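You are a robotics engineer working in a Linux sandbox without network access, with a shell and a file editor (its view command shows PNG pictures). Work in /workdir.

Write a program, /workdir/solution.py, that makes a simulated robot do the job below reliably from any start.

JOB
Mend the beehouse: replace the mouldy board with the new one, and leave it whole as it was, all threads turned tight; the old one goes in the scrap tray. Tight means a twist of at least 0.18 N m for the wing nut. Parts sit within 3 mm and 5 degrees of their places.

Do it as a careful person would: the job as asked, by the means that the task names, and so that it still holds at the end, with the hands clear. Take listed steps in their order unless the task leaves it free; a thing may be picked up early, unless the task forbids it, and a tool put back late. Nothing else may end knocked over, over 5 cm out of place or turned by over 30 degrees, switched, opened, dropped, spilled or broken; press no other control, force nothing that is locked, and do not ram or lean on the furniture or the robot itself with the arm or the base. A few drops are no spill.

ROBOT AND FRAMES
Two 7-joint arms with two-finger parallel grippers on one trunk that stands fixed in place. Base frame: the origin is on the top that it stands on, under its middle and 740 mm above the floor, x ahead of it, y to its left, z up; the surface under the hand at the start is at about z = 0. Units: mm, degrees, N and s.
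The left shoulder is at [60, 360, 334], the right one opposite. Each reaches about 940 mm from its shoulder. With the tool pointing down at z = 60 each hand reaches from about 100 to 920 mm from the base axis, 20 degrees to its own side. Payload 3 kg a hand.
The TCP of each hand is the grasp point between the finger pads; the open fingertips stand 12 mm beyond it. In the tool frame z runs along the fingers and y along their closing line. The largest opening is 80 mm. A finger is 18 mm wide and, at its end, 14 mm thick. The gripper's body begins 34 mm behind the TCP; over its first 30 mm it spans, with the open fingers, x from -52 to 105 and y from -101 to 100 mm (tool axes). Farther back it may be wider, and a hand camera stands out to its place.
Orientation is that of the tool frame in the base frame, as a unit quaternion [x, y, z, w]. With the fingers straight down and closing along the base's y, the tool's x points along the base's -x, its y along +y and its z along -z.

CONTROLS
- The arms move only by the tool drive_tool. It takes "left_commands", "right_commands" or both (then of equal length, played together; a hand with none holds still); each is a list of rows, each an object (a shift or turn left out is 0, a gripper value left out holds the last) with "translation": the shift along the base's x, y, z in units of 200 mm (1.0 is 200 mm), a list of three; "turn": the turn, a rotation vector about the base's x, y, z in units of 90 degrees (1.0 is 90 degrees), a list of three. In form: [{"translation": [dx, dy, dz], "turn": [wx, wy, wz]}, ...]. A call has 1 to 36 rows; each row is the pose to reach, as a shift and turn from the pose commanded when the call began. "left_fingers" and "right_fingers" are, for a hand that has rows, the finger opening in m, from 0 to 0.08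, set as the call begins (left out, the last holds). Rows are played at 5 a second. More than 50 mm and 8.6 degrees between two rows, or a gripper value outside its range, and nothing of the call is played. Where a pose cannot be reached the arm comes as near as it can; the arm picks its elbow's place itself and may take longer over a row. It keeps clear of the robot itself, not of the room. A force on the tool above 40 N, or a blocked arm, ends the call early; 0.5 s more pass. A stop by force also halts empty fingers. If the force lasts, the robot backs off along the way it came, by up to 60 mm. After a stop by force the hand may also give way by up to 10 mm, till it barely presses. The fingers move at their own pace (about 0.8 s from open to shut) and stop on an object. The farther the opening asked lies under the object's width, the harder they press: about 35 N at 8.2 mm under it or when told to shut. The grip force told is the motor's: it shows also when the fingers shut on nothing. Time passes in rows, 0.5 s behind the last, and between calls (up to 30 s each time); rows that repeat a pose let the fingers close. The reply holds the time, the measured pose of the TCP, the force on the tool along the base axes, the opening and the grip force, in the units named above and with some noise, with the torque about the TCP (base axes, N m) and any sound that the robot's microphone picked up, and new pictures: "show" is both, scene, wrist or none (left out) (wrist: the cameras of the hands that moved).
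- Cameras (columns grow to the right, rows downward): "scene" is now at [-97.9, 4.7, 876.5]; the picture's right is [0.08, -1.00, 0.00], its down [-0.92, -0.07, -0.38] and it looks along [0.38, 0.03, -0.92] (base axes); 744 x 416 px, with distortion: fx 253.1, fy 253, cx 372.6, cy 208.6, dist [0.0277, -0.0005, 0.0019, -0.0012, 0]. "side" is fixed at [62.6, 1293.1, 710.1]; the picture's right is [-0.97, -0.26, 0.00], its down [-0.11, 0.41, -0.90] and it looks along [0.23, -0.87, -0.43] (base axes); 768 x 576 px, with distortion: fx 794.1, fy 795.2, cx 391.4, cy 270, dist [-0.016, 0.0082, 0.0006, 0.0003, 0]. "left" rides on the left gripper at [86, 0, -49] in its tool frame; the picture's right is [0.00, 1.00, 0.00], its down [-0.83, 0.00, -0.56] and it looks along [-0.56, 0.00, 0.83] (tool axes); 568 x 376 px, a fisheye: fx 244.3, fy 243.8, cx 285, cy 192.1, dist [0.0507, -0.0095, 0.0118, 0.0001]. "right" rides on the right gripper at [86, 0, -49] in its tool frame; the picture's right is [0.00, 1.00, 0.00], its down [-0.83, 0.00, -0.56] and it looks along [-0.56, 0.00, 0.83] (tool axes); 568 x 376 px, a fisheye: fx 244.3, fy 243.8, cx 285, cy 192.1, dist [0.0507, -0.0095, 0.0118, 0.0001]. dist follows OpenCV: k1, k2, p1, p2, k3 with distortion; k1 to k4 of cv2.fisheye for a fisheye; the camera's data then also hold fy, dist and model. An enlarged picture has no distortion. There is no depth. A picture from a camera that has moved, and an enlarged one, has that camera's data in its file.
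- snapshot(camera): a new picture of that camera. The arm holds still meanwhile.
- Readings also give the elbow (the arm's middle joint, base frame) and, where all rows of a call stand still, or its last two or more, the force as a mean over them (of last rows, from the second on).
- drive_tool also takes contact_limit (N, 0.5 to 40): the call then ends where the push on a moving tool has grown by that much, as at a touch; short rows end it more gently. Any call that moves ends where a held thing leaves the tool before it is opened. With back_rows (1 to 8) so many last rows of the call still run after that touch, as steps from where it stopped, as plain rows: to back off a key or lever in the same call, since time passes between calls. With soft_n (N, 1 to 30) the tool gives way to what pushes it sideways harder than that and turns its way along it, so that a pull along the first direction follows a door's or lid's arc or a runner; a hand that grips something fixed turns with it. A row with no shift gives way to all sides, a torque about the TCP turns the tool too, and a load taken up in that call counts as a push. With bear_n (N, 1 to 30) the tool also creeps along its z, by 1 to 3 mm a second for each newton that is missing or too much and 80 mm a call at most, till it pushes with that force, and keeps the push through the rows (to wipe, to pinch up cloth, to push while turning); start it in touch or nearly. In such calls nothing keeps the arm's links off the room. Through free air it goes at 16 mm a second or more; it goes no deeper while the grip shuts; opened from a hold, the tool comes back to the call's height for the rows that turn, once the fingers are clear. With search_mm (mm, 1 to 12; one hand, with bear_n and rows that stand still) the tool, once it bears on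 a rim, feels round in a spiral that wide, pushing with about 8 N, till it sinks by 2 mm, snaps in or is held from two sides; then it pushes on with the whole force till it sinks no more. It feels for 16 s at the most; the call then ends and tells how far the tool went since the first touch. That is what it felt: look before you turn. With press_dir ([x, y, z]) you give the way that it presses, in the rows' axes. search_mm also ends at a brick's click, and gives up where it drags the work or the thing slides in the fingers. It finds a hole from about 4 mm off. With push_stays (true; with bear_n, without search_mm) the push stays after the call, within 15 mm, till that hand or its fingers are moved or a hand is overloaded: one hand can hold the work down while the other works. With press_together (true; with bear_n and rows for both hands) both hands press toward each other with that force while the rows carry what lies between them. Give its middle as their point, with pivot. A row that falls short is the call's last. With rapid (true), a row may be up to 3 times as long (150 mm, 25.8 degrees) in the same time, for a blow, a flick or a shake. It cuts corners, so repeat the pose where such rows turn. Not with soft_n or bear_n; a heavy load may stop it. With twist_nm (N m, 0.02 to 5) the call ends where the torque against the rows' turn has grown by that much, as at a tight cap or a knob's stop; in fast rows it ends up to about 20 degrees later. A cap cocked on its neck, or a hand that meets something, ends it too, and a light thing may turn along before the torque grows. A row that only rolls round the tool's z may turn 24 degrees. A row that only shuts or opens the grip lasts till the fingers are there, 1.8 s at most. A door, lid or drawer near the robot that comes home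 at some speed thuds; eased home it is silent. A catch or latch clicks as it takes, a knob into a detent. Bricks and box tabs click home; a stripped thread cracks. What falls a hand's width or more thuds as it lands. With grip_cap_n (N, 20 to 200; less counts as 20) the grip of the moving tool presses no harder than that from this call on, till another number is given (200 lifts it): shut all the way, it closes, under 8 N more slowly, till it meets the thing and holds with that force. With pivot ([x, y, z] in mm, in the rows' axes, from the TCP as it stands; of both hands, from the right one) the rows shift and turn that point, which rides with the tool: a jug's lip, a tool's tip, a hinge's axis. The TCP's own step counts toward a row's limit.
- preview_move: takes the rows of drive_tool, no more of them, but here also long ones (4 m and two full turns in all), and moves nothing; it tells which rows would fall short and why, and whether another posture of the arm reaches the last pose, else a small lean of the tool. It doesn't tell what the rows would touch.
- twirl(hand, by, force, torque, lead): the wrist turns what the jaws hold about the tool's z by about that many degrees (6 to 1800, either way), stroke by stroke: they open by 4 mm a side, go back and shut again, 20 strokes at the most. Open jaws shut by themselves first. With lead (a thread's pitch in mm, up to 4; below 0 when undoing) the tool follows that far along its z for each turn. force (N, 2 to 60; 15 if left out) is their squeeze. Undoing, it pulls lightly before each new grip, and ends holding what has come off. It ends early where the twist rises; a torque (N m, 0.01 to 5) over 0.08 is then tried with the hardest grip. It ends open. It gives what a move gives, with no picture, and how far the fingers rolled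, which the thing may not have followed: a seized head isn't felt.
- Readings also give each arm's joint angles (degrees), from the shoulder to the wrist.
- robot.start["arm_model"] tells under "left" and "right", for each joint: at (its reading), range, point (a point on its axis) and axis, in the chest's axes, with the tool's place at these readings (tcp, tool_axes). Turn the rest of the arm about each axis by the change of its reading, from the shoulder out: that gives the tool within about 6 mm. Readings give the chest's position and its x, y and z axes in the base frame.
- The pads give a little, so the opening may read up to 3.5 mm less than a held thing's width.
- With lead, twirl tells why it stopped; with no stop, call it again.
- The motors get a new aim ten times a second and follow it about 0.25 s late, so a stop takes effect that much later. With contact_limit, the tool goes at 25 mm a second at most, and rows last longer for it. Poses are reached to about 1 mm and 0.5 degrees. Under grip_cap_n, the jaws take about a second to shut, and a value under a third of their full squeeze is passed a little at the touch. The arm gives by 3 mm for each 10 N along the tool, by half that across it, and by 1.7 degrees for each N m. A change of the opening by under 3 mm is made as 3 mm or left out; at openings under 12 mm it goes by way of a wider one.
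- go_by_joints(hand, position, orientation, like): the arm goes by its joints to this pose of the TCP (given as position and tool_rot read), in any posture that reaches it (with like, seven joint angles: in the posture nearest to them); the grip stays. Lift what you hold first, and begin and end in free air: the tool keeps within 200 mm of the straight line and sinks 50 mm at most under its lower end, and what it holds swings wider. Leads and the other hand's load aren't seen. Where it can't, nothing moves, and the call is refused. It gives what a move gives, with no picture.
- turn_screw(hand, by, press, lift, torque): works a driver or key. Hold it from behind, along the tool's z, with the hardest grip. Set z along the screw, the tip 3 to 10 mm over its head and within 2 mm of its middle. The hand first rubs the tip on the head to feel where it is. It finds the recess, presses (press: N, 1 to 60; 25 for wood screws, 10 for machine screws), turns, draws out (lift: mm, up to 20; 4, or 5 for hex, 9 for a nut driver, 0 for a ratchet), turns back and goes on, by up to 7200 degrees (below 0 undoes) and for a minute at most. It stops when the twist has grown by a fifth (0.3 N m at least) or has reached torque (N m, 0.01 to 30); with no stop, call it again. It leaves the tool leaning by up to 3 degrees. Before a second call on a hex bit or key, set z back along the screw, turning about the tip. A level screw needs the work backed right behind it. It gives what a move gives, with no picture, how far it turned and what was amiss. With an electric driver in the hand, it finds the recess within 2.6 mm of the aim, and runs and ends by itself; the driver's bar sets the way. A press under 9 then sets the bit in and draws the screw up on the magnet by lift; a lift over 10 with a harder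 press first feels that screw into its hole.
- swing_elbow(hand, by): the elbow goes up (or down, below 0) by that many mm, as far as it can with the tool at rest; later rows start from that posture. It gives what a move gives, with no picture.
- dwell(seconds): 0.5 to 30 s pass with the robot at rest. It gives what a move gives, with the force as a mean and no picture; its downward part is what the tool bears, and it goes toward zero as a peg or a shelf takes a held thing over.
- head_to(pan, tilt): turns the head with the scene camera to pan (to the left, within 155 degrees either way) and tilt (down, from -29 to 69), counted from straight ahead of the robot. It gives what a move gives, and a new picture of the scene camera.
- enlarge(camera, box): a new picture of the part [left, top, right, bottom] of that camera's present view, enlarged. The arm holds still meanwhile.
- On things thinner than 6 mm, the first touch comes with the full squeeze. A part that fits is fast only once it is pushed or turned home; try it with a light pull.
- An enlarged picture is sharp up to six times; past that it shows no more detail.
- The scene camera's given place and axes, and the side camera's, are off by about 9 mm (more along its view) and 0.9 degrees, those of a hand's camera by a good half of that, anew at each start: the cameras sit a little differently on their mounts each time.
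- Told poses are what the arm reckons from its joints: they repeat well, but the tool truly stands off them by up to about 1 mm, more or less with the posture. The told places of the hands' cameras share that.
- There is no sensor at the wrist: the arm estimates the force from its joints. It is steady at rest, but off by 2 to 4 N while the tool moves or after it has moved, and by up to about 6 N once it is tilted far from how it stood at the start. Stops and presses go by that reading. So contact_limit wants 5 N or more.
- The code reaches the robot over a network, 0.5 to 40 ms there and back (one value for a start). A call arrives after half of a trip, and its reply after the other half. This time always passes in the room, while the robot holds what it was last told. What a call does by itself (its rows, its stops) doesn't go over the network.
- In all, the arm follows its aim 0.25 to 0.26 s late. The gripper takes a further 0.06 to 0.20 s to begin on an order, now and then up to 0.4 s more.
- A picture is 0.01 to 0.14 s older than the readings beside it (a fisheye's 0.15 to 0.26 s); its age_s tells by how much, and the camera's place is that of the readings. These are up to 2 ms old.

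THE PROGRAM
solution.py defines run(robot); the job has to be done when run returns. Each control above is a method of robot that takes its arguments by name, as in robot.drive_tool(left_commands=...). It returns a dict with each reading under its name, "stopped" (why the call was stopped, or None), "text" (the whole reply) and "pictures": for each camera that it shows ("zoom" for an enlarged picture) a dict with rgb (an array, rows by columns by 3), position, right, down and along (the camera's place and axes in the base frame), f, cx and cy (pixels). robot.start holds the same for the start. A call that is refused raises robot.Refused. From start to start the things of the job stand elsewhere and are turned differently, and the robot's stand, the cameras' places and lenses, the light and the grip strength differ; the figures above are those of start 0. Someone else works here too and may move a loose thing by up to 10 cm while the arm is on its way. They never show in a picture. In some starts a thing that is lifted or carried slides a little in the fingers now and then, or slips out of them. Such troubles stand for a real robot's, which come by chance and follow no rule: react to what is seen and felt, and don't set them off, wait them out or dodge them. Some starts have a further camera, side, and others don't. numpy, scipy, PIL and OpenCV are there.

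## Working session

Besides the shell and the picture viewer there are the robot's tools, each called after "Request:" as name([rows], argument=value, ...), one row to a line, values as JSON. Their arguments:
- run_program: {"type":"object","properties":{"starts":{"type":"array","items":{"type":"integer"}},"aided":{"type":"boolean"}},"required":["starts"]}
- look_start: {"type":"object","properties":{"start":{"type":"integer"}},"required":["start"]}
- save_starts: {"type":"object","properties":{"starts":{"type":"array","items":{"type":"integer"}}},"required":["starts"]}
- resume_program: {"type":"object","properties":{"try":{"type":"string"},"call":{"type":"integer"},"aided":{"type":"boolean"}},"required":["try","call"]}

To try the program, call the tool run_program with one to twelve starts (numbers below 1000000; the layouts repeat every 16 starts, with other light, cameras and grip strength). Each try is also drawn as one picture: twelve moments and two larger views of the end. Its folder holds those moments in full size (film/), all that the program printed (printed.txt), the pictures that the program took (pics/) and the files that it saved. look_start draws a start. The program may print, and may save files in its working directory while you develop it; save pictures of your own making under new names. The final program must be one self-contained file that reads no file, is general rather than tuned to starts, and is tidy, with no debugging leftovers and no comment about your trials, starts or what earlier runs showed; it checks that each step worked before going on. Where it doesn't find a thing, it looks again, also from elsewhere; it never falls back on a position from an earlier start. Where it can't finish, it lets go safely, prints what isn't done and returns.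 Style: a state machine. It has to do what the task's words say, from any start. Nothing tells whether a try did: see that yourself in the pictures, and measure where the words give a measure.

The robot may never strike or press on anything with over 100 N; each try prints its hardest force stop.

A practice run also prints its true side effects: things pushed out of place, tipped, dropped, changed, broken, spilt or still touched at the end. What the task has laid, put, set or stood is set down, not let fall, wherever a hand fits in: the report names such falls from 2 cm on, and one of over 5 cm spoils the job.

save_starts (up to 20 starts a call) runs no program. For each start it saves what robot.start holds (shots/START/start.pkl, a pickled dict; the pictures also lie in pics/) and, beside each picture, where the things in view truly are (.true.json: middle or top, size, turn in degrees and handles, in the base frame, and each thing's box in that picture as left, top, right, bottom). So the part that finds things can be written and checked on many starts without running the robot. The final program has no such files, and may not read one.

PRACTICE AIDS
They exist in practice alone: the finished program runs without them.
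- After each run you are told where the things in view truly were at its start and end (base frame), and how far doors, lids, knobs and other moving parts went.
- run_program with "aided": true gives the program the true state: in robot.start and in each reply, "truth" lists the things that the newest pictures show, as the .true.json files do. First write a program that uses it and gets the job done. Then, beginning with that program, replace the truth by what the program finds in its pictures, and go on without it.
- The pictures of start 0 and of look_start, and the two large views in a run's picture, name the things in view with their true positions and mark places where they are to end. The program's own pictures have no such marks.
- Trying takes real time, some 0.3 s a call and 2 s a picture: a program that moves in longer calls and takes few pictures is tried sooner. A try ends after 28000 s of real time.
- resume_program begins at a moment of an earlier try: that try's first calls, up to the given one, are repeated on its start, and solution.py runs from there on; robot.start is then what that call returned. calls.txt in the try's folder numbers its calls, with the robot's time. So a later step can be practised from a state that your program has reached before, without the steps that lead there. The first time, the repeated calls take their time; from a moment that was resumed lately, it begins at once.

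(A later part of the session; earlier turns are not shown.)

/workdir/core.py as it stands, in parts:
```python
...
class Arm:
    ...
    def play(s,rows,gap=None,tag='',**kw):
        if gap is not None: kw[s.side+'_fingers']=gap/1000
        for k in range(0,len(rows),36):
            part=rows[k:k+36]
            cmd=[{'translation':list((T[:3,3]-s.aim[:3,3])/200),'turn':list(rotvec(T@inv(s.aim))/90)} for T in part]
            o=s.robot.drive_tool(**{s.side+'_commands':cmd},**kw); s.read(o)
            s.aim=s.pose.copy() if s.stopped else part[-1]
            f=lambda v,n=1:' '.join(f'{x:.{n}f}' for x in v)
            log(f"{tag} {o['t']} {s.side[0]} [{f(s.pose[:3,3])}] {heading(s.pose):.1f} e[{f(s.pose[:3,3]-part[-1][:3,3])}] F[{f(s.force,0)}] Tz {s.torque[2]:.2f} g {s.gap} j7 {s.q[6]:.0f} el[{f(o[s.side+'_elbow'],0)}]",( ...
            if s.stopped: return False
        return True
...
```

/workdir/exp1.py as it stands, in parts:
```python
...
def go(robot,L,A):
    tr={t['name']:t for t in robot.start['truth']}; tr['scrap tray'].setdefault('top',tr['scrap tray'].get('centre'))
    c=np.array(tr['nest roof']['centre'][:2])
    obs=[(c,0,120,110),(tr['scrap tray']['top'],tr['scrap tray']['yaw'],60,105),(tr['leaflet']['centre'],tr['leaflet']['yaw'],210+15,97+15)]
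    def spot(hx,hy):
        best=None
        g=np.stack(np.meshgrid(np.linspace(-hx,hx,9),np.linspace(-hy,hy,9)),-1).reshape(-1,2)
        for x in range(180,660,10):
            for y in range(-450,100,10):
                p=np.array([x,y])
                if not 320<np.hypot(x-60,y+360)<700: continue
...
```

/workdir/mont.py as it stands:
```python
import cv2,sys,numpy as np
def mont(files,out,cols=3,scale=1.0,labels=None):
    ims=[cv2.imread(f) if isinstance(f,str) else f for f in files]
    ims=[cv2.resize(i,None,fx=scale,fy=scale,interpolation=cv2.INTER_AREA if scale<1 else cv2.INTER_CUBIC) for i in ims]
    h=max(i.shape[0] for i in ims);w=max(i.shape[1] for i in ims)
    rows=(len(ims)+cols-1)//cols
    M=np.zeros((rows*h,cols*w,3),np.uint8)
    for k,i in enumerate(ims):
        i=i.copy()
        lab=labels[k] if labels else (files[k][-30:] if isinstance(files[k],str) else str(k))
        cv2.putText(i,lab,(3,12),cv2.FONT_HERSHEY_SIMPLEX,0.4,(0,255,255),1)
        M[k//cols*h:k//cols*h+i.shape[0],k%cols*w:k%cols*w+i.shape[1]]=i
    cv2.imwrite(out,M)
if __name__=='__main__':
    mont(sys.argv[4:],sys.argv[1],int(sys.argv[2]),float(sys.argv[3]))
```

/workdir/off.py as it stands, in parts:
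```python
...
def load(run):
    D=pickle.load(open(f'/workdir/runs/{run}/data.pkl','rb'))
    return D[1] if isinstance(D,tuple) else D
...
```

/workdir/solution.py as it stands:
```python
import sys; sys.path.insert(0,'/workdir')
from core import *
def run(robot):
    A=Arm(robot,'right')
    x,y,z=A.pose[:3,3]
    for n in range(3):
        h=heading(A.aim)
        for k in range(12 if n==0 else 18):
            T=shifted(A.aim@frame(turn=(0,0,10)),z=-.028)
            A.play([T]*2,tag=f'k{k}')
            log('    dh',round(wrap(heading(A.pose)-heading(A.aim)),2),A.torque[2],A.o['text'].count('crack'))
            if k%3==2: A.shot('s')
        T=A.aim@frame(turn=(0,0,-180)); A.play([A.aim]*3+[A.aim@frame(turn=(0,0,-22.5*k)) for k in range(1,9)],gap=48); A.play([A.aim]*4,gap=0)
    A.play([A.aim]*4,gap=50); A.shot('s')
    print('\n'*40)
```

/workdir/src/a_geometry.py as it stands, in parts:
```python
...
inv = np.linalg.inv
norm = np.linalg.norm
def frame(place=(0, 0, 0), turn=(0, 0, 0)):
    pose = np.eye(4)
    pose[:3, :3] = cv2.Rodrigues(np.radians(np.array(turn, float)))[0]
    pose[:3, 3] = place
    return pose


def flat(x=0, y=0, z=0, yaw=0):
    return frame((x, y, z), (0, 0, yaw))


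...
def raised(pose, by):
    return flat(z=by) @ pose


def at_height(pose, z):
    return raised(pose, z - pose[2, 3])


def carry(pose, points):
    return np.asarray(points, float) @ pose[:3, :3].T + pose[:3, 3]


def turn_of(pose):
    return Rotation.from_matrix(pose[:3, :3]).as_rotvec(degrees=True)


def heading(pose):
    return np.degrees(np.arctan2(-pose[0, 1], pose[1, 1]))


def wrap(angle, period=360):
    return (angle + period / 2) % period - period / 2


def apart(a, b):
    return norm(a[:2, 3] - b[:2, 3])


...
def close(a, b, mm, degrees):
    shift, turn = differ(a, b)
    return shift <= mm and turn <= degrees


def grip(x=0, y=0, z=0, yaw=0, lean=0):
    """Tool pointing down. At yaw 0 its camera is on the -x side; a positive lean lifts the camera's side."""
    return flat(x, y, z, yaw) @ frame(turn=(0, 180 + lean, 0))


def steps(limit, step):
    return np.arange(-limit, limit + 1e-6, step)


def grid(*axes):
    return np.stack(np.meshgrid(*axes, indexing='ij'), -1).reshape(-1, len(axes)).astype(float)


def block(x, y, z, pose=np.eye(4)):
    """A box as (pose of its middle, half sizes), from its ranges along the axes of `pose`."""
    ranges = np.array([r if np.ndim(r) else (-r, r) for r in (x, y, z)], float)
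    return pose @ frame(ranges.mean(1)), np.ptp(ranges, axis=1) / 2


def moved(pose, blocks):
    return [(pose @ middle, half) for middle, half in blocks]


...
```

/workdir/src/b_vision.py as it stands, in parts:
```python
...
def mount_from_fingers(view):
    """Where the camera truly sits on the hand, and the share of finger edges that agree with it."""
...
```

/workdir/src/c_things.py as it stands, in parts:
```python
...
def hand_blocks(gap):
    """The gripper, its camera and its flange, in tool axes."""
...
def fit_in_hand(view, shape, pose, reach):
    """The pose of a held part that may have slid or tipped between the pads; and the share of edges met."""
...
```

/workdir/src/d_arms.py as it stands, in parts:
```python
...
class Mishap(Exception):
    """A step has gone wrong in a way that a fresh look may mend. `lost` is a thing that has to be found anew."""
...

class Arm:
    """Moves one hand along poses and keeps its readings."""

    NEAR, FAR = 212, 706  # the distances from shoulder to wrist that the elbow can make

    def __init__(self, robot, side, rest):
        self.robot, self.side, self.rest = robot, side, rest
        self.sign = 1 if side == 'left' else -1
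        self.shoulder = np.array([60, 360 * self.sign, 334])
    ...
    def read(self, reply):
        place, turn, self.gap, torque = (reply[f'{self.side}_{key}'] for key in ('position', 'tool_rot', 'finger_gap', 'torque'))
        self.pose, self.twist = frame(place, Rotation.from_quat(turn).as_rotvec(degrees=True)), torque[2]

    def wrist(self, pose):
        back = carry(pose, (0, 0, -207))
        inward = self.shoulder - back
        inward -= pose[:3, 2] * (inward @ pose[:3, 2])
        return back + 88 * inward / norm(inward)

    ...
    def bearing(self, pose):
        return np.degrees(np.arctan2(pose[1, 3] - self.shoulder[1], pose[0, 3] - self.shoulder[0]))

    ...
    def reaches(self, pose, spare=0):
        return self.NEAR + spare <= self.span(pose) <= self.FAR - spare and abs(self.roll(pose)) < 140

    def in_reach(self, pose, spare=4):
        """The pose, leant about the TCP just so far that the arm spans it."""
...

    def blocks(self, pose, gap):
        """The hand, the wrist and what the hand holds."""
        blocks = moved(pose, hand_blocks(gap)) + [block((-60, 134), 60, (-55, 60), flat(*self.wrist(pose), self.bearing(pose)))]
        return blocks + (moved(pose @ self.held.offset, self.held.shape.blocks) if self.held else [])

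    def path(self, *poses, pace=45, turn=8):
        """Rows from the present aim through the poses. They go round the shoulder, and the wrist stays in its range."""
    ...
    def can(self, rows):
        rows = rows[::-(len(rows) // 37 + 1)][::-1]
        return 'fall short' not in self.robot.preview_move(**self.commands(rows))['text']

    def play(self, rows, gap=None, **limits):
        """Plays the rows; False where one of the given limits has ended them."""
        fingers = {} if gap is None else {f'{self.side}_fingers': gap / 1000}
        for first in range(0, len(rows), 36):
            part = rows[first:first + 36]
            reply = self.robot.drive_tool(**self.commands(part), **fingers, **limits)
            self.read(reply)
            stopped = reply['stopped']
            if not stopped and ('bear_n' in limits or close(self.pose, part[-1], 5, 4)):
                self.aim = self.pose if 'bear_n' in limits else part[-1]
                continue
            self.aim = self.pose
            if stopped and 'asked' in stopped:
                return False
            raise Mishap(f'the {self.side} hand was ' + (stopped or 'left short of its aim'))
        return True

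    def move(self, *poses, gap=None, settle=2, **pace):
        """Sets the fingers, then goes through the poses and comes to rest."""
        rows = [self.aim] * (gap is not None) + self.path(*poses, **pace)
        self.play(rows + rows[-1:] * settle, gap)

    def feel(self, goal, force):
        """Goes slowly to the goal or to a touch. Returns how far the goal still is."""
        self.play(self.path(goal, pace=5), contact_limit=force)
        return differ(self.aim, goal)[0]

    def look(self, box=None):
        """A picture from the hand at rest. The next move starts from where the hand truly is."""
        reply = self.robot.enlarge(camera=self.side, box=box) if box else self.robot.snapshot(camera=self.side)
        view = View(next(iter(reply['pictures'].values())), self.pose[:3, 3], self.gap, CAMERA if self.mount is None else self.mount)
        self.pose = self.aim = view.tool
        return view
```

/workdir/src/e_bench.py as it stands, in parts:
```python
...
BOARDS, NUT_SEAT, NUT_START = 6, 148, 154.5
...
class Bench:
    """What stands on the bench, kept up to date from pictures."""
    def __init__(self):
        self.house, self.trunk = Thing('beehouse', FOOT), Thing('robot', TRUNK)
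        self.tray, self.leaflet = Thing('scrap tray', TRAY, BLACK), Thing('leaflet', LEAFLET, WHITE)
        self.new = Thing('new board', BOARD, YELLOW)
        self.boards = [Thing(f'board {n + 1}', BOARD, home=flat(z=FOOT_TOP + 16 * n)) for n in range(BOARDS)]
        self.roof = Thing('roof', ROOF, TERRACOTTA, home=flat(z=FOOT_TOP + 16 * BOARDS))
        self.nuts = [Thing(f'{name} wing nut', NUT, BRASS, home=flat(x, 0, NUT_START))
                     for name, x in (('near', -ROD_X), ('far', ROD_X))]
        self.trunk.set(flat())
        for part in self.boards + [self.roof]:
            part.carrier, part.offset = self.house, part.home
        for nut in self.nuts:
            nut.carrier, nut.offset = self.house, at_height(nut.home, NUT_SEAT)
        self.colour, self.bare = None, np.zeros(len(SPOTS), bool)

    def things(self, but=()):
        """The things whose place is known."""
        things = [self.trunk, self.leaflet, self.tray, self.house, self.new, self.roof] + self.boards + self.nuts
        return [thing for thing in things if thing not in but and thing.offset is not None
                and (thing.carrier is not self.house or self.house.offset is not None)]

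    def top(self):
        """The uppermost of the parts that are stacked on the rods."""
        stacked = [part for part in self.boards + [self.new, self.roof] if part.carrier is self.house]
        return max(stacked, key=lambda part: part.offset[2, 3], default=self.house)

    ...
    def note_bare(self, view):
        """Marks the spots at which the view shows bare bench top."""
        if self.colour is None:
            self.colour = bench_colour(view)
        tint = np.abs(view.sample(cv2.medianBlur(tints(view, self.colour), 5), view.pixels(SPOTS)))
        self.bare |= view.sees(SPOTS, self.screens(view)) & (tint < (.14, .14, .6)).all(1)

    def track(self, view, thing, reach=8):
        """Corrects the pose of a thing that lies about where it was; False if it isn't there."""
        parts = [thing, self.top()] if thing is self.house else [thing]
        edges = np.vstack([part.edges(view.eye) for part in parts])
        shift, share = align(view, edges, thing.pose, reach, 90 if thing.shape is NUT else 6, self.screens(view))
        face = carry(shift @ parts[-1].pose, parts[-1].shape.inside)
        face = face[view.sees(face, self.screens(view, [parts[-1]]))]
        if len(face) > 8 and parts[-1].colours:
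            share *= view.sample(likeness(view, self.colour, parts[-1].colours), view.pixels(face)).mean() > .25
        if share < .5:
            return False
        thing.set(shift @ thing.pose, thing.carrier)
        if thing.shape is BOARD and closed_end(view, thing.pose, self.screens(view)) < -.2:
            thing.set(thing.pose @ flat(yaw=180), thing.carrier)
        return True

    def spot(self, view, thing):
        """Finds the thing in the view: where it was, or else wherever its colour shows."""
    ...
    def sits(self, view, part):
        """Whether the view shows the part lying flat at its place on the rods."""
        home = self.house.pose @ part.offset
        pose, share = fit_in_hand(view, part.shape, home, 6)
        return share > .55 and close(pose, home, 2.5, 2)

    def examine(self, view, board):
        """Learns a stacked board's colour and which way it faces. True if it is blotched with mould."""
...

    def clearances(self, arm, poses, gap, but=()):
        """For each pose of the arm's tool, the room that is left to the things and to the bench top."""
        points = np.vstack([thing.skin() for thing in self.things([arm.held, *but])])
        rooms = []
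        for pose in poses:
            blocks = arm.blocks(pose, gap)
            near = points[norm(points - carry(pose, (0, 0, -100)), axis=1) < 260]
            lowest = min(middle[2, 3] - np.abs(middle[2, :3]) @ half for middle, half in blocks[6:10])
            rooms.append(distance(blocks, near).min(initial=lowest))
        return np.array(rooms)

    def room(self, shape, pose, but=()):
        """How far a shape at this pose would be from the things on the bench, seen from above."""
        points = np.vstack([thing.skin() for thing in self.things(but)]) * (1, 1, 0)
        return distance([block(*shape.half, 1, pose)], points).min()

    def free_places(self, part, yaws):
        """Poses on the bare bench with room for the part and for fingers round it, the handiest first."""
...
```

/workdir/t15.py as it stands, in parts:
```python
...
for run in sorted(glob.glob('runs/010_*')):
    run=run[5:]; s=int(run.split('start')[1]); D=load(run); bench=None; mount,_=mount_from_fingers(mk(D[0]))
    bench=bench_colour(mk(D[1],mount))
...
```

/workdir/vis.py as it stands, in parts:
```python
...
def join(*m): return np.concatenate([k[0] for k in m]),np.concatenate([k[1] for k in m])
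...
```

```bash
cd /workdir && cat > src/f_hands.py <<'EOF'
# ---------------------------------------------------------------- handling

CRUISE, HOVER = 230, 45

# For each shape: the tool's pose on it, the opening with which to come and go, and the opening while it is held.
# A board is held off its middle, so that the rods pass on either side of the hand's body.
HOLDS = {BOARD: (grip(-12.7, 0, 14), 69, 57.4), ROOF: (grip(0, 0, 32), 60, 23.5), NUT: (grip(0, 0, 14), 46, 13.4)}
ODD_HOLDS = [grip(along, 0, 14 + lean / 10, 0, lean) for lean in (0, 12, 24, 34) for along in (-12.7, 15, -40, 40)]


class Hands:
    """Looking, taking and setting down, with one arm at work and the other at rest."""

    def __init__(self, robot, bench):
        self.bench = bench
        self.right = Arm(robot, 'right', grip(330, -380, 420))
        self.left = Arm(robot, 'left', grip(300, 620, 550))
        self.lookouts = {self.right: grip(330, -200, 330, 0, 20), self.left: grip(330, 480, 400, 0, 20)}

    def use(self, arm):
        other = self.left if arm is self.right else self.right
        if not close(other.aim, other.rest, 10, 5):
            self.travel(other, other.rest)
        if arm.mount is None:
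            self.calibrate(arm)

    def calibrate(self, arm):
        """Finds from the hand's own fingers where its camera sits."""
        for yaw in (0, 25, -25):
            self.travel(arm, flat(*self.lookouts[arm][:3, 3], yaw) @ grip(lean=20), 80)
            mount, share = mount_from_fingers(arm.look([90, 230, 480, 376]))
            if share > .75:
                arm.mount = mount
                return
        raise Mishap(f'the {arm.side} camera does not show the fingers clearly')

    def route(self, arm, goal, gap, then=()):
        """Rows to the goal, straight or over the things, whichever leaves more room; None if there is no way."""
        ways = []
        for height in (0, CRUISE, 340):
            poses = [arm.in_reach(at_height(pose, height)) for pose in (arm.aim, goal) if pose[2, 3] < height] + [goal]
            rooms = self.bench.clearances(arm, arm.path(*poses, pace=14), gap)
            if rooms.min() > 1:
                ways.append((np.square(np.maximum(28 - rooms, 0)).sum() + len(rooms), poses))
        for _, poses in sorted(ways, key=lambda way: way[0]):
            if arm.can(arm.path(*poses, *then)):
                return arm.path(*poses) + [goal] * 2

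    def travel(self, arm, goal, gap=None):
        rows = self.route(arm, goal, arm.gap if gap is None else gap)
        if not rows:
            raise Mishap(f'the {arm.side} hand has no free way')
        arm.play(rows, gap)

    def suits(self, arm, goal, gap, but=(), spare=0):
        """Whether the hand can come down to the goal from above."""
        if not arm.reaches(goal, spare):
            return False
        descent = [arm.in_reach(raised(goal, rise), 0) for rise in (0, HOVER / 2, HOVER)]
        return self.bench.clearances(arm, descent, gap, but, laden=False).min() > (1.5 if goal[2, 3] > 40 else 8 + spare / 2)

    def plan(self, arm, goals, gap, but=()):
        """The first goal that the arm can get to, and the rows that bring it above that goal."""
        for goal in islice((goal for goal in goals if self.suits(arm, goal, gap, but)), 15):
            self.use(arm)
            rows = self.route(arm, arm.in_reach(raised(goal, HOVER)), gap, [goal])
            if rows:
                return goal, rows
        return None, None

    def grips(self, arm, shape, pose, odd=False):
        """Tool poses for holding a part, the handiest first."""
        for hold in ODD_HOLDS if odd else HOLDS[shape][:1]:
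            goals = [pose @ flat(yaw=yaw) @ hold for yaw in (0, 180)]
            yield from sorted(goals, key=lambda goal: abs(arm.roll(goal) if shape is NUT else heading(goal)))

    def plan_grip(self, arm, part, odd=False):
        return self.plan(arm, self.grips(arm, part.shape, part.pose, odd), HOLDS[part.shape][1], [part, part.carrier][:1])

    def find(self, thing):
        """Looks for a thing from one place after another, first from above its last place."""
        views = [(self.right, grip(260, 0, 400)), (self.left, self.lookouts[self.left]),
                 (self.right, self.lookouts[self.right]), (self.right, grip(330, 130, 380, 180)),
                 (self.right, grip(400, 220, 340, 0, 20)), (self.right, grip(520, -220, 340, 0, 20)),
                 (self.left, grip(400, 560, 340, -140))]
        if thing.offset is not None:
            x, y = thing.pose[:2, 3]
            arm = self.left if y > 300 else self.right
            above = flat(x, y, 330, arm.bearing(thing.pose)) @ grip(50, 0, 0, 0, 10)
            views.insert(0, (arm, arm.in_reach(above)))
        for arm, pose in views:
            self.use(arm)
            rows = self.route(arm, pose, 80)
            if rows:
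                arm.play(rows, 80)
                view = arm.look()
                self.bench.note_bare(view)
                if self.bench.spot(view, thing):
                    return view
        raise Mishap(f'the {thing.name} is not to be found')

    def view_house(self):
        """A look from close beside the house, which shows its rods and its top part."""
        arm, house = self.right, self.bench.house
        self.use(arm)
        yaw = 180 * (abs(wrap(heading(house.pose))) > 90)
        self.travel(arm, house.pose @ flat(yaw=yaw) @ grip(-12.7, -55, CRUISE - 20), 80)
        view = arm.look()
        if not self.bench.spot(view, house):
            raise Mishap('the beehouse is not as it should be', house)
        return view

    def approach(self, arm, part, odd=False):
        """Brings the open hand above the part and looks at it there. Returns the pose in which to grip it."""
        on_rods = part.carrier is self.bench.house and part.shape is not NUT
        for _ in range(4):
            goal, rows = self.plan_grip(arm, part, odd)
            if not rows:
                raise OutOfReach(f'the {arm.side} hand cannot get at the {part.name}', part)
            arm.play(rows, HOLDS[part.shape][1])
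            hold, seen = inv(part.pose) @ goal, self.bench.house if on_rods else part
            if not self.bench.spot(arm.look(), seen):
                raise Mishap(f'the {part.name} is not where it was', seen)
            for yaw in (0, 180):
                if close(part.pose @ flat(yaw=yaw) @ hold, goal, 6, 5):
                    return part.pose @ flat(yaw=yaw) @ hold
        raise Mishap(f'the {part.name} is seen somewhere else each time', part)

    def seize(self, arm, part, odd=False):
        """Shuts the fingers on a part, without lifting it."""
        goal = self.approach(arm, part, odd)
        arm.move(arm.in_reach(raised(goal, 22), 0), pace=12, settle=0)
        if arm.feel(goal, 10) > 1.5 and arm.feel(goal, 10) > 1.5:
            raise Mishap(f'something is in the way at the {part.name}', part)
        arm.move(gap=0, settle=1)
        if abs(arm.gap - HOLDS[part.shape][2]) > 3:
            raise Mishap(f'the fingers did not shut on the {part.name}', part)

    def lift(self, arm, part):
        """Lifts a seized part clear of the bench, or of the rods."""
        rise = ROD_TOP + 22 - part.pose[2, 3] if part.carrier is self.bench.house else HOVER
        part.carrier, part.offset, arm.held = arm, inv(arm.aim) @ part.pose, part
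        arm.move(arm.in_reach(raised(arm.aim, rise)), pace=8)
        self.check_hold(arm)

    def take(self, arm, part, odd=False):
        self.seize(arm, part, odd)
        self.lift(arm, part)

    def check_hold(self, arm):
        """Looks how the held part now lies between the fingers."""
        part, view = arm.held, arm.look()
        if abs(arm.gap - HOLDS[part.shape][2]) < 4:
            for reach in (7, 16):
                pose, share = fit_in_hand(view, part.shape, part.pose, reach)
                if share > .55:
                    part.set(pose, arm)
                    return view
        raise Mishap(f'the {part.name} has slipped')

    def let_go(self, arm, part, rise):
        arm.held = None
        arm.move(arm.in_reach(raised(arm.aim, rise)), gap=HOLDS[part.shape][1], pace=15)
        return arm.look()

    def lower(self, arm, place):
        """Lowers the held part until it touches. Returns how far above the place it then is."""
        part = arm.held
        goal = arm.in_reach(raised(place, -6) @ inv(part.offset), 0)
        for _ in range(2):
            height = arm.feel(goal, 7) - 6
            if height < 2.5:
                break
        return height

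    def set_down(self, arm, places, carrier=None):
        """Sets the held part down at the first of the places that suits, on the bench or in the tray."""
        part, but = arm.held, [carrier]
        for _ in range(4):
            places_now = [carrier.pose @ place for place in places] if carrier else places
            goals = (place @ inv(part.offset) for place in places_now)
            goal, rows = self.plan(arm, map(arm.in_reach, goals) if carrier else goals, arm.gap, but)
            if not rows:
                raise Mishap(f'there is no place for the {part.name}')
            arm.play(rows)
            place = goal @ part.offset
            view = self.check_hold(arm)
            if not carrier:
                break
            before = carrier.pose
            if not self.bench.track(view, carrier):
                raise Mishap(f'the {carrier.name} is not where it was', carrier)
            if close(before, carrier.pose, 4, 3):
                break
        place = flat(*place[:2, 3], TRAY_FLOOR if carrier else 0, heading(place))
        arm.move(arm.in_reach(raised(place, 14) @ inv(part.offset), 0), pace=12, settle=0)
        if self.lower(arm, place) > 9:
            raise Mishap(f'something lies under the {part.name}')
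        part.set(place, carrier)
        if not self.bench.spot(self.let_go(arm, part, HOVER), part):
            raise Mishap(f'the {part.name} does not lie where it was put', part)

    def park(self, arm):
        """Lays the held part aside, where the right hand can take it again."""
        part = arm.held
        yaws = (0, 180, 90, -90) if arm is self.left else sorted((0, 180, 90, -90), key=lambda yaw: abs(heading(flat(yaw=yaw) @ inv(part.offset))))
        places = (place for place in self.bench.free_places(part, yaws) if self.takes(self.right, part, place))
        self.set_down(arm, places)

    def takes(self, arm, part, pose, odd=False):
        """Whether the hand could take the part, with ease, if it lay at this pose."""
        return any(arm.reaches(raised(goal, HOVER), 15) and self.suits(arm, goal, HOLDS[part.shape][1], [part], 15)
                   for goal in self.grips(arm, part.shape, pose, odd))

    def thread(self):
        """Lowers the part in the right hand over the rods to its place. False if it has to be gripped anew first."""
        arm, bench = self.right, self.bench
        part, house = arm.held, bench.house

        def over(place, y=0):
            return at_height(flat(y=y) @ place, ROD_TOP + (20 if y else 9)) @ inv(part.offset)

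        for attempt in range(4):
            turns = (0,) if part.shape is BOARD else (0, 180) if part.shape is ROOF else range(0, 360, 30)
            home = min((part.home @ flat(yaw=yaw) for yaw in turns), key=lambda home: abs(heading(over(house.pose @ home))))
            self.travel(arm, over(house.pose @ home, -30 if part.shape is NUT else -80))
            if not bench.spot(self.check_hold(arm), house):
                raise Mishap('the beehouse is not where it was', house)
            place = house.pose @ home
            self.travel(arm, raised(over(place), 10))
            self.check_hold(arm)
            if not self.suits(arm, place @ inv(part.offset), arm.gap):
                return False
            arm.move(over(place), pace=6)
            height = self.lower(arm, place)
            if height < min(9, ROD_TOP - 2.5 - place[2, 3]):
                part.set(place, house)
                view = self.let_go(arm, part, HOVER)
                if not (bench.track(view, part) if part.shape is NUT else bench.track(view, house) and bench.sits(view, part)):
                    raise Mishap(f'the {part.name} does not sit on the rods', part)
                return True
            arm.move(raised(over(place), 12), pace=8)
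        return False

    def drag(self, part):
        """Draws a board that no hand can grip into the open, with the shut fingertips on its top."""
        bench = self.bench
        least = min(bench.room(part.shape, part.pose, [part]) - 2, 12)
        for shift in sorted(grid(steps(210, 30), steps(210, 30), [0]), key=norm):
            way = [frame(shift * share) @ part.pose for share in np.linspace(0, 1, 6)]
            if norm(shift) < 55 or not (self.takes(self.right, part, way[-1]) or self.takes(self.left, part, way[-1], True)):
                continue
            if min(bench.room(part.shape, pose, [part]) for pose in way[1:]) < least:
                continue
            ahead = 50 * (shift @ part.pose[:3, 0]) / norm(shift)
            for arm in (self.right, self.left):
                goals = sorted((arm.in_reach(part.pose @ grip(ahead, 0, 28, yaw), 12) for yaw in range(0, 360, 20)),
                               key=lambda goal: abs(arm.roll(goal)))
                goals = (goal for goal in goals if goal[2, 2] < -.8
                         and all(self.suits(arm, pose @ inv(part.pose) @ goal, 0, [part]) for pose in way))
                goal, rows = self.plan(arm, goals, 0, [part])
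                if rows:
                    return self.draw(arm, part, goal, rows, shift)
        raise Mishap(f'no hand can get at the {part.name}', part)

    def draw(self, arm, part, goal, rows, shift):
        before = part.pose
        arm.play(rows, 0)
        if not self.bench.spot(arm.look(), part):
            raise Mishap(f'the {part.name} is not where it was', part)
        if apart(before, part.pose) > 8:
            return
        arm.move(raised(goal, 14), pace=12, settle=0)
        if arm.feel(raised(goal, -8), 6) > 2:
            arm.play(arm.path(frame(shift) @ arm.aim, pace=6), bear_n=8)
            part.set(frame(shift) @ part.pose)
        arm.move(arm.in_reach(raised(arm.aim, 60)), pace=15)
        self.find(part)
EOF
cat > src/g_nuts.py <<'EOF'
# ---------------------------------------------------------------- wing nuts

PITCH, TIGHT = 1.0, .18


class Winder:
    """Turns a wing nut on its rod in strokes of the right wrist. The pads hold its hub, and the wings lie between them."""

    def __init__(self, hands, nut):
        self.arm, self.bench, self.nut = hands.right, hands.bench, nut
        hands.seize(self.arm, nut)

    @property
    def height(self):
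        return self.nut.offset[2, 3]

    def roll(self, angle, rise, gap):
        arm, count = self.arm, int(np.ceil(abs(angle) / 23))
        rows = [raised(arm.aim @ flat(yaw=-angle * share), rise * share) for share in np.arange(1, count + 1) / count]
        arm.play([arm.aim] * (gap is not None) + rows + rows[-1:] * (count == 1), gap)

    def turn(self, angle):
        """One stroke by up to this angle, anticlockwise above 0; with a new grip first if the wrist needs it."""
        way, grip_anew = np.sign(angle), None
        if 92 - way * self.arm.roll(self.arm.aim) < min(abs(angle), 30):
            self.roll(-180 * way, 0, HOLDS[NUT][1])
            grip_anew = 0
        angle = way * min(abs(angle), 92 - way * self.arm.roll(self.arm.aim), 180)
        self.roll(angle, PITCH * angle / 360, grip_anew)
        self.nut.offset = raised(self.nut.offset @ flat(yaw=angle), PITCH * angle / 360)
        if abs(self.arm.gap - HOLDS[NUT][2]) > 4:
            raise Mishap(f'the fingers have lost the {self.nut.name}', self.nut)

    def turn_to(self, height):
        while abs(height - self.height) > .02:
            self.turn(360 * (height - self.height) / PITCH)

    def is_fast(self):
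        """Whether the nut withstands a light pull."""
        arm = self.arm
        start, level = arm.aim, arm.pose[2, 3]
        arm.move(raised(start, 2.5), settle=1)
        fast = arm.pose[2, 3] - level < 1.4
        if fast:
            arm.move(start, settle=0)
        return fast

    def undo(self):
        self.turn_to(max(self.height, NUT_START - .5))
        while self.is_fast():
            if self.height > NUT_START + 3:
                raise Mishap(f'the {self.nut.name} does not come off')
            self.turn(180)

    def start(self):
        """Presses the nut lightly on the rod and turns it until the thread has taken."""
        arm = self.arm
        for _ in range(3):
            arm.move(raised(arm.aim, -1), settle=0)
            self.turn_to(self.height - 1.5 * PITCH)
            arm.move(raised(arm.aim, 1), settle=0)
            if self.is_fast():
                return
            self.nut.offset = raised(self.nut.offset, 1.5 * PITCH)
            arm.move(raised(arm.aim, 1.5 * PITCH - 2.5), settle=0)
        raise Mishap(f'the thread of the {self.nut.name} does not take')

    def tighten(self):
        """Runs the nut down and turns it, in small steps, until it stands fast. Returns the twist that it then bears."""
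        arm, house = self.arm, self.bench.house
        idle, twists, step, yaw = [], [], 12, None
        while self.height > NUT_SEAT + 1.05 * PITCH:
            self.turn(360 * (NUT_SEAT + PITCH - self.height) / PITCH)
            idle.append(arm.twist)
        while self.height > NUT_SEAT - 3 * PITCH:
            self.turn(-step)
            if step == 12 and len(twists) < 6:
                idle.append(arm.twist)
            twists.append(arm.twist - np.mean(idle))
            if step == 12 and len(twists) > 3 and np.mean(twists[-4:]) > .1:
                step = 5
                self.bench.track(arm.look(), house)
                yaw = heading(house.pose)
            if twists[-1] > .3:
                twist = np.mean([self.turn(-.5) or arm.twist for _ in range(5)]) - np.mean(idle)
                self.bench.track(arm.look(), house)
                if twist > .36 or yaw is not None and wrap(yaw - heading(house.pose)) > 3:
                    self.nut.offset = at_height(self.nut.offset, NUT_SEAT)
                    return twist
        raise Mishap(f'the {self.nut.name} does not get tight')
EOF
cat > src/h_job.py <<'EOF'
# ---------------------------------------------------------------- the job


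class Job:
    """The state machine. Each state does one step, checks it, and returns the next state."""

    def __init__(self, robot):
        self.bench = Bench()
        self.hands = Hands(robot, self.bench)
        self.origin = self.mouldy = None
        self.aside, self.tight = [], []
        self.state, self.mishaps = self.survey, 0

    def run(self):
        while self.state:
            try:
                self.state = self.state()
            except Mishap as mishap:
                print('Mishap:', mishap)
                self.mishaps += 1
                if self.mishaps > 14:
                    return self.give_up()
                self.state = partial(self.recover, mishap, self.state)

    def survey(self):
        bench = self.bench
        view = self.hands.find(bench.house)
        for thing in (bench.leaflet, bench.tray, bench.new):
            if not bench.spot(view, thing):
                self.hands.find(thing)
        bench.note_bare(view)
        self.hands.view_house()
        self.origin = bench.house.pose
        return partial(self.fetch, bench.new, self.unscrew)

    def fetch(self, part, then):
        """Brings a part to where the right hand can take it: by passing it on, or else by drawing it out."""
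        hands = self.hands
        for _ in range(4):
            if hands.plan_grip(hands.right, part)[1]:
                return then
            arm = next((arm for arm in (hands.left, hands.right) if part.shape is BOARD and hands.plan_grip(arm, part, True)[1]), None)
            if arm:
                hands.take(arm, part, True)
                hands.park(arm)
            else:
                hands.drag(part)
        raise Mishap(f'the {part.name} stays out of reach', part)

    def unscrew(self):
        hands = self.hands
        nut = next((nut for nut in self.bench.nuts if nut.carrier is self.bench.house), None)
        if not nut:
            return self.unstack
        Winder(hands, nut).undo()
        hands.lift(hands.right, nut)
        hands.park(hands.right)
        return self.unscrew

    def unstack(self):
        hands, part = self.hands, self.bench.top()
        if part is self.bench.house:
            print('No board is mouldy.')
            return self.restack
        if part.shape is BOARD and not part.colours and self.bench.examine(hands.view_house(), part):
            self.mouldy = part
        if part not in self.aside:
            self.aside.append(part)
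        if part is self.mouldy:
            self.aside[-1], self.bench.new.home = self.bench.new, part.home
            return self.scrap
        hands.take(hands.right, part)
        hands.park(hands.right)
        return self.unstack

    def scrap(self):
        hands, bench = self.hands, self.bench
        if self.mouldy.carrier is not bench.tray:
            hands.take(hands.right, self.mouldy)
            yaws = sorted((0, 180), key=lambda yaw: abs(hands.right.roll(bench.tray.pose @ flat(yaw=yaw) @ inv(self.mouldy.offset))))
            hands.set_down(hands.right, [flat(z=TRAY_FLOOR, yaw=yaw) for yaw in yaws], bench.tray)
        if bench.top() is not bench.house:
            bench.examine(hands.view_house(), bench.top())
        return self.restack

    def restack(self):
        part = next((part for part in reversed(self.aside) if part.carrier is not self.bench.house), None)
        if not part:
            return self.fasten
        self.mount(part)
        return self.restack

    def mount(self, part):
        hands = self.hands
        hands.take(hands.right, part)
        if not hands.thread():
            raise Mishap(f'the {part.name} does not go on the rods as it is held')

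    def fasten(self):
        hands = self.hands
        nut = next((nut for nut in self.bench.nuts if nut not in self.tight), None)
        if not nut:
            return self.square
        if nut.carrier is not self.bench.house:
            self.mount(nut)
        winder = Winder(hands, nut)
        if winder.height > NUT_START - PITCH:
            winder.start()
        twist = winder.tighten()
        hands.let_go(hands.right, nut, HOVER)
        print(f'The {nut.name} bears {twist:.2f} N m.')
        if twist < TIGHT:
            raise Mishap(f'the house turns before the {nut.name} is tight')
        self.tight.append(nut)
        return self.fasten

    def square(self):
        """Slides the house back by its ridge, if the work has shifted it."""
        hands, house = self.hands, self.bench.house
        for _ in range(3):
            hands.view_house()
            if close(house.pose, self.origin, 2, 2):
                break
            hands.seize(hands.right, self.bench.roof)
            hands.right.move(self.origin @ inv(house.pose) @ hands.right.aim, pace=2, turn=2)
            house.set(self.origin)
            hands.let_go(hands.right, self.bench.roof, CRUISE - hands.right.aim[2, 3])
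        return self.inspect

    def inspect(self):
        if self.mouldy:
            self.hands.find(self.mouldy)
            if self.mouldy.carrier is not self.bench.tray:
                return self.scrap
        self.hands.travel(self.hands.right, self.hands.right.rest)
        print('Done.')

    def recover(self, mishap, state):
        """Frees the hands, finds again what was lost, and goes back to the state that failed."""
        hands, bench = self.hands, self.bench
        for arm in (hands.right, hands.left):
            part = arm.held
            if part and abs(arm.gap - HOLDS[part.shape][2]) > 4:
                arm.held, mishap.lost = None, part
                part.set(flat(*part.pose[:2, 3], 0, heading(part.pose)))
            if arm.aim[2, 3] < CRUISE:
                arm.move(arm.in_reach(at_height(arm.aim, CRUISE)), gap=None if arm.held else min(arm.gap + 33, 80), pace=15)
            if arm.held:
                hands.check_hold(arm)
                hands.park(arm)
        if isinstance(mishap, OutOfReach):
            return partial(self.fetch, mishap.lost, state)
        if mishap.lost:
            hands.find(mishap.lost)
        return state

    def give_up(self):
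        print('Not done.')


def run(robot):
    Job(robot).run()
EOF
python - <<'EOF'
s=open('src/a_geometry.py').read()
s="from functools import partial\nfrom itertools import islice\n\n"+s
open('src/a_geometry.py','w').write(s)
s=open('src/d_arms.py').read()
s=s.replace('''class Arm:''','''class OutOfReach(Mishap):
    """The hand cannot get at the thing where it lies."""


class Arm:''')
s=s.replace('''    def blocks(self, pose, gap):
        """The hand, the wrist and what the hand holds."""
        blocks = moved(pose, hand_blocks(gap)) + [block((-60, 134), 60, (-55, 60), flat(*self.wrist(pose), self.bearing(pose)))]
        return blocks + (moved(pose @ self.held.offset, self.held.shape.blocks) if self.held else [])''',
'''    def blocks(self, pose, gap, laden):
        """The hand and the wrist; if laden, also what the hand holds."""
        blocks = moved(pose, hand_blocks(gap)) + [block((-60, 134), 60, (-55, 60), flat(*self.wrist(pose), self.bearing(pose)))]
        return blocks + (moved(pose @ self.held.offset, self.held.shape.blocks) if laden and self.held else [])''')
s=s.replace('''        rows = [self.aim] * (gap is not None) + self.path(*poses, **pace)''','''        rows = [self.aim] * (gap is not None) + self.path(*poses, **pace)''')
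open('src/d_arms.py','w').write(s)
s=open('src/e_bench.py').read()
s=s.replace("def clearances(self, arm, poses, gap, but=()):","def clearances(self, arm, poses, gap, but=(), laden=True):").replace("arm.blocks(pose, gap)","arm.blocks(pose, gap, laden)")
open('src/e_bench.py','w').write(s)
s=open('src/f_hands.py').read()
s=s.replace("[part, part.carrier][:1]","[part]")
open('src/f_hands.py','w').write(s)
s=open('off.py').read().replace('[a-d]_','[a-h]_')
open('off.py','w').write(s)
EOF
cat > devtail.py <<'EOF'


# ================================================================ development harness (not part of the final program)
import pickle, traceback, time as _time, sys as _sys, types as _types
np.set_printoptions(precision=1, suppress=True, linewidth=200)
_LOG = open('log.txt', 'w', buffering=1)
_print = print
def log(*a): _print(*a, file=_LOG)
def print(*a): log('PRINT', *a); _print(*a)
_KEYS = ('t:', 'left_', 'right_', 'chest', 'head', 'stop')
_f = lambda v, n=1: ' '.join(f'{x:.{n}f}' for x in v)
_P = lambda p: f'[{_f(p[:3, 3])} {heading(p):.1f}]'
_S = dict(calls=0, views=[], truth={}, job=None)

class Proxy:
    def __init__(s, robot): s._r = robot; s.start = robot.start; s.Refused = robot.Refused
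    def __getattr__(s, name):
        if name.startswith('_'): raise AttributeError(name)
        def call(**kw):
            o = getattr(s._r, name)(**kw); _S['calls'] += 1
            for t in o.get('truth') or []: _S['truth'][t['name'] + (str(round(t['centre'][0] / 40)) if 0 else '')] = t
            _S['last'] = o.get('truth') or _S.get('last')
            if name == 'preview_move' and 'fall short' in o['text']: log('   preview', o['text'][:330].replace('\n', ' '))
            if name == 'drive_tool':
                side = 'left' if 'left_commands' in kw else 'right'
                g = lambda k: o[f'{side}_{k}']
                extra = ' / '.join(l for l in o['text'].split('\n') if not l.startswith(_KEYS) and 'joints allow' not in l)
                log(f"#{_S['calls']} {o['t']} {side[0]} n{len(kw[side + '_commands'])} [{_f(g('position'))}] {heading(frame(turn=Rotation.from_quat(g('tool_rot')).as_rotvec(degrees=True))):.0f} F[{_f(g('contact_force'), 0)}] T{g('torque')[2]:.2f} g{g('finger_gap')} j{g('joint angles')[6]:.0f} e{g('elbow')[2]:.0f}", (o['stopped'] or '')[:90], extra[:200])
            return o
        return call

def _true(thing):
    key = {'beehouse': 'slate', 'roof': 'nest roof', 'board 4': 'mouldy', 'board 5': 'green', 'board 6': 'orange', 'board 3': 'red'}.get(thing.name, 'wing' if 'nut' in thing.name else thing.name)
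    c = [t for t in _S.get('last') or [] if t['name'].startswith(key)]
    if not c or thing.offset is None: return ''
    t = min(c, key=lambda t: norm(np.array(t.get('centre', t.get('top')))[:2] - thing.pose[:2, 3]))
    mid = carry(thing.pose, (0, 0, thing.shape.height / 2)); e = mid - t.get('centre', t.get('top'))
    return f"err[{_f(e)} {wrap(heading(thing.pose) - t['yaw'] - (0 if 'nut' in thing.name else 90), 360 if thing.shape is BOARD else 180):.1f}] tilt{t.get('tilt')}"

def _wrap(owner, name, after=None, before=None):
    f = owner[name] if isinstance(owner, dict) else getattr(owner, name)
    def g(*a, **k):
        if before: before(*a, **k)
        r = f(*a, **k)
        if after: after(r, *a, **k)
        return r
    g.__name__ = name
    if isinstance(owner, dict): owner[name] = g
    else: setattr(owner, name, g)

def _view(v, arm, box=None):
    _S['views'].append(dict(tag=str(_S['calls']), side=arm.side, pic=v.picture, p=v.tool[:3, 3], gap=v.gap, mount=arm.mount, truth=_S.get('last'), call=_S['calls'],
                            world=[(t.name, t.pose) for t in _S['job'].bench.things()]))
    log(f"   look {len(_S['views']) - 1} #{_S['calls']}")
_G = globals()
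_wrap(Arm, 'look', _view)
_wrap(_G, 'align', lambda r, *a: _S.__setitem__('share', r[1]))
_wrap(_G, 'seek', lambda r, *a: log('   seek', r[0] is not None and _P(r[0]), round(float(r[1]), 2)))
_wrap(_G, 'closed_end', lambda r, *a: log('   end', round(float(r), 2)))
_wrap(_G, 'mount_from_fingers', lambda r, *a: log('   mount', r[0][:3, 3] - CAMERA[:3, 3], round(r[1], 2)))
_wrap(_G, 'fit_in_hand', lambda r, v, sh, p, reach: log('   fit', (inv(p) @ r[0])[:3, 3], turn_of(inv(p) @ r[0]), round(r[1], 2)))
_wrap(Bench, 'track', lambda r, b, v, t, *a: log('   track', t.name, r, round(_S['share'], 2), _P(t.pose), _true(t)))
_wrap(Bench, 'examine', lambda r, b, v, t: log('   examine', t.name, r, np.round(t.colours, 2).tolist()))
_wrap(Hands, 'check_hold', lambda r, h, arm: log('   hold', arm.held.name, arm.held.offset[:3, 3], _true(arm.held)))
_wrap(Hands, 'lower', lambda r, *a: log('   lower', round(r, 1)))
_wrap(Winder, 'is_fast', lambda r, w: log('   fast', r, round(w.height, 2)))
for _n in ('find', 'seize', 'set_down', 'thread', 'drag', 'view_house'):
    _wrap(Hands, _n, before=lambda h, *a, _n=_n, **k: log('>', _n, *[getattr(x, 'name', None) or getattr(x, 'side', '') for x in a]))

class _Pick(pickle.Pickler):
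    def persistent_id(s, o):
        if isinstance(o, Proxy): return 'robot'
        for k in ('BOARD', 'ROOF', 'NUT', 'FOOT', 'TRAY', 'LEAFLET', 'TRUNK', 'Job', 'Bench', 'Hands', 'Arm', 'Thing', 'Mishap', 'OutOfReach'):
            if o is _G[k]: return k
def _load(path, robot):
    class U(pickle.Unpickler):
        def persistent_load(s, k): return robot if k == 'robot' else _G[k]
    return U(open(path, 'rb')).load()
def _state(job, *a, _n=None):
    log(f"== {_n} at call {_S['calls']}")
    try: _Pick(open(f"job_{_S['calls']}.pkl", 'wb')).dump(job)
    except Exception as e: log('no pickle', e)
for _n in ('survey', 'fetch', 'unscrew', 'unstack', 'scrap', 'restack', 'fasten', 'square', 'inspect', 'recover'):
    _wrap(Job, _n, before=partial(_state, _n=_n))

def run(robot):
    robot = Proxy(robot)
    try:
        job = _load(RESUME, robot) if RESUME else Job(robot)
        if RESUME: _S['calls'] = int(RESUME.split('_')[-1][:-4])
        _S['job'] = job
        if STOP: setattr(Job, STOP, lambda self: None)
        job.run()
    except Exception:
        log(traceback.format_exc()); _print(traceback.format_exc()[-600:])
    finally:
        pickle.dump(_S['views'], open('data.pkl', 'wb')); _print('\n' * 3)
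EOF
cat > build.py <<'EOF'
import glob,sys
src='\n\n'.join(open(f).read() for f in sorted(glob.glob('/workdir/src/[a-h]_*.py')))
a=dict(x.split('=') for x in sys.argv[1:] if '=' in x)
if 'final' not in sys.argv: src+=f"\nRESUME={a.get('resume')!r}\nSTOP={a.get('stop')!r}\n"+open('/workdir/devtail.py').read()
open('/workdir/solution.py','w').write(src); compile(src,'solution.py','exec'); print(src.count('\n'),'lines')
EOF
python build.py stop=unscrew
```

```text
1418 lines
```

```bash
cd /workdir && wc -l src/* && cat > t16.py <<'EOF'
from off import *
LF={0:(600,98,-88),1:(583,154,-90),2:(577,0,-88),3:(604,224,-91),4:(572,89,-79),5:(570,48,-84),6:(504,89,-89),7:(577,78,-85),8:(555,70,-84),9:(528,94,-74),10:(611,217,-102),11:(596,206,-94),12:(585,155,-74),13:(589,198,-92),14:(549,165,-85),15:(571,181,-101)}
LY={0:((208,-84,-75),(267,373,-178),(285,170)),1:((295,-125,-122),(359,345,76),(235,170)),2:((204,-145,-94),(319,343,-78),(285,120)),3:((278,-190,-58),(279,360,136),(285,120)),4:((211,-167,-107),(218,496,-48),(285,120)),5:((257,-72,-75),(354,325,56),(285,170)),6:((329,-289,-81),(298,359,52),(285,120)),7:((318,-216,-74),(271,435,126),(285,170)),8:((229,-183,-113),(409,387,143),(235,170)),9:((383,-301,-52),(104,195,92),(235,70)),10:((334,-250,-119),(228,275,131),(285,120)),11:((309,-180,-67),(357,373,-75),(285,220)),12:((198,-141,-80),(267,589,-16),(285,220)),13:((339,-151,-99),(331,385,-166),(235,120)),14:((230,-160,-105),(289,402,-61),(285,220)),15:((437,-149,-104),(299,446,1),(285,120))}
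class R:
    def __init__(s,n): s.start=pickle.load(open(f'shots/{n}/start.pkl','rb'))
    def preview_move(s,**k): return {'text':''}
def setup(n):
    J=Job(R(n)); b,h=J.bench,J.hands; t,w,H=LY[n]; F=lambda p:flat(p[0],p[1],0,p[2]+90)
    b.tray.set(F(t)); b.new.set(F(w)); b.house.set(flat(*H)); b.leaflet.set(F(LF[n])); b.bare[:]=True
    for a in(h.left,h.right): a.aim=a.pose=a.rest; a.mount=CAMERA
    return J,b,h
P=lambda p:f'({p[0,3]:.0f},{p[1,3]:.0f},{heading(p):.0f},{np.degrees(np.arccos(np.clip(abs(p[2,2]),0,1))):.0f})'
def park(h,b,arm,part,goal):
    arm.held=part; arm.aim=arm.pose=goal; part.set(part.pose,arm); arm.gap=HOLDS[part.shape][2]; arm.aim=arm.pose=arm.in_reach(at_height(goal,215))
    out=[]
    def sd(arm,places,c=None):
        g,rows=h.plan(arm,(p@inv(part.offset) for p in places),arm.gap); out.append(g)
    h.set_down=sd; h.park(arm); g=out[0]
    if g is None: arm.held=None; part.offset=None; return 'NONE'
    part.set(g@part.offset); arm.held=None; arm.aim=arm.pose=arm.rest; return P(part.pose)
if __name__=='__main__':
  for n in range(16):
    t=time.time(); J,b,h=setup(n); s=f'{n}: '
    g,rows=h.plan_grip(h.right,b.new)
    if rows: s+='direct '+P(g)
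    else:
        for arm in(h.left,h.right):
            g,rows=h.plan_grip(arm,b.new,True)
            if rows: s+=f'{arm.side} {P(g)} -> '+park(h,b,arm,b.new,g); break
        else:
            h.draw=lambda arm,part,goal,rows,shift:(part.set(frame(shift)@part.pose),f'drag {arm.side} {P(goal)} {shift}')[1]
            try: s+=h.drag(b.new)
            except Mishap as e: s+=str(e)
    for part in b.nuts+[b.roof,b.boards[5],b.boards[4]]:
        if part.shape is NUT: part.offset=part.offset@flat(yaw=90)
        g,rows=h.plan_grip(h.right,part)
        s+=' '+(park(h,b,h.right,part,g) if rows else 'NOGRIP')
    m=b.boards[3]; g,rows=h.plan_grip(h.right,m); arm=h.right
    if rows:
        arm.held=m; arm.aim=arm.pose=g; m.set(m.pose,arm); arm.aim=arm.pose=at_height(g,200); arm.gap=57.4
        yaws=sorted((0,180),key=lambda yaw:abs(arm.roll(b.tray.pose@flat(yaw=yaw)@inv(m.offset))))
        g,rows=h.plan(arm,(arm.in_reach(b.tray.pose@flat(z=4,yaw=y)@inv(m.offset)) for y in yaws),arm.gap,[b.tray]); s+=' tray '+(P(g) if rows else 'NONE')
    else: s+=' NOGRIP mouldy'
    print(s,round(time.time()-t,1))
EOF
python t16.py
```

```text
  145 src/a_geometry.py
  142 src/b_vision.py
  228 src/c_things.py
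  122 src/d_arms.py
  137 src/e_bench.py
  278 src/f_hands.py
   90 src/g_nuts.py
  162 src/h_job.py
 1304 total
0: direct (267,360,92,0) (435,80,0,0) (345,5,0,0) (420,-115,90,0) (345,-280,-0,0) (585,-235,-0,0) tray (220,-81,-165,0) 11.0
1: direct (347,348,-14,0) (195,5,0,0) (390,80,0,0) (540,-175,-0,0) (375,5,-0,0) (375,-295,-0,0) tray (306,-132,148,0) 11.7
2: direct (307,340,12,0) (285,5,90,0) (420,5,0,0) (390,-130,90,0) (345,-295,-0,0) (540,-340,-0,0) tray (217,-146,176,4) 13.0
3: direct (270,351,46,0) (285,5,90,0) (420,5,0,0) (495,-85,-0,0) (390,275,-0,0) (180,-55,-0,0) tray (267,-197,32,4) 13.5
4: left (248,523,42,12) -> (285,290,-0,0) (285,-55,0,0) (285,5,90,0) (420,-115,90,0) (405,-280,-0,0) (600,-250,-0,0) tray (223,-171,163,9) 10.7
5: left (343,332,-34,0) -> (375,335,0,0) (285,50,90,0) (420,50,0,0) (375,-205,-0,0) (360,-325,-0,0) (570,-295,-0,0) tray (245,-75,15,0) 11.7
6: direct (308,351,142,0) (285,-55,0,0) (285,5,90,0) (180,-55,90,0) (540,-250,-0,0) (555,-355,-0,0) tray (316,-291,9,4) 13.2
7: left (283,444,36,12) -> (270,5,0,0) (285,335,0,0) (420,50,0,0) (555,-265,-0,0) (210,-100,-0,0) (360,-355,-0,0) tray (306,-220,16,0) 10.5
8: left (401,377,53,0) -> (240,5,0,0) (390,80,0,0) (315,335,0,0) (465,-235,-0,0) (360,-355,-0,0) (660,-250,-0,0) tray (241,-188,157,9) 12.5
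9: drag right (151,197,-118,0) [150.  60.   0.] (240,-100,0,0) (375,-40,0,0) (630,-220,-0,0) (570,-355,-0,0) NONE tray (373,-309,38,0) 20.6
10: left (239,285,41,34) -> (270,-55,-0,0) (285,290,0,0) (420,5,0,0) (390,305,90,0) (465,-70,-0,0) (510,-175,-0,0) tray (345,-256,151,0) 16.4
11: left (396,383,-165,0) -> (285,50,0,0) (150,110,0,0) (420,110,0,0) (555,-130,-0,0) (195,-40,-0,0) (480,-265,-0,0) tray (297,-185,23,0) 13.3
12: left (263,577,74,0) -> (285,50,0,0) (150,110,0,0) (420,110,0,0) (435,-145,-0,0) (345,-265,-0,0) (630,-175,-0,0) tray (211,-139,-170,3) 13.3
13: direct (334,373,104,0) (240,5,90,0) (195,-55,0,0) (570,-160,-0,0) (360,-10,-0,0) (345,-295,-0,0) tray (352,-153,171,0) 16.5
14: left (324,421,-151,0) -> (285,50,0,0) (150,110,0,0) (165,-10,0,0) (480,-175,-0,0) (420,-295,-0,0) (675,-160,-0,0) tray (242,-163,165,3) 14.2
15: left (298,486,-89,0) -> (285,290,0,0) (285,-55,0,0) (285,5,90,0) (180,-55,90,0) (345,-280,-0,0) (675,-130,-0,0) tray (425,-146,-14,0) 14.4
```

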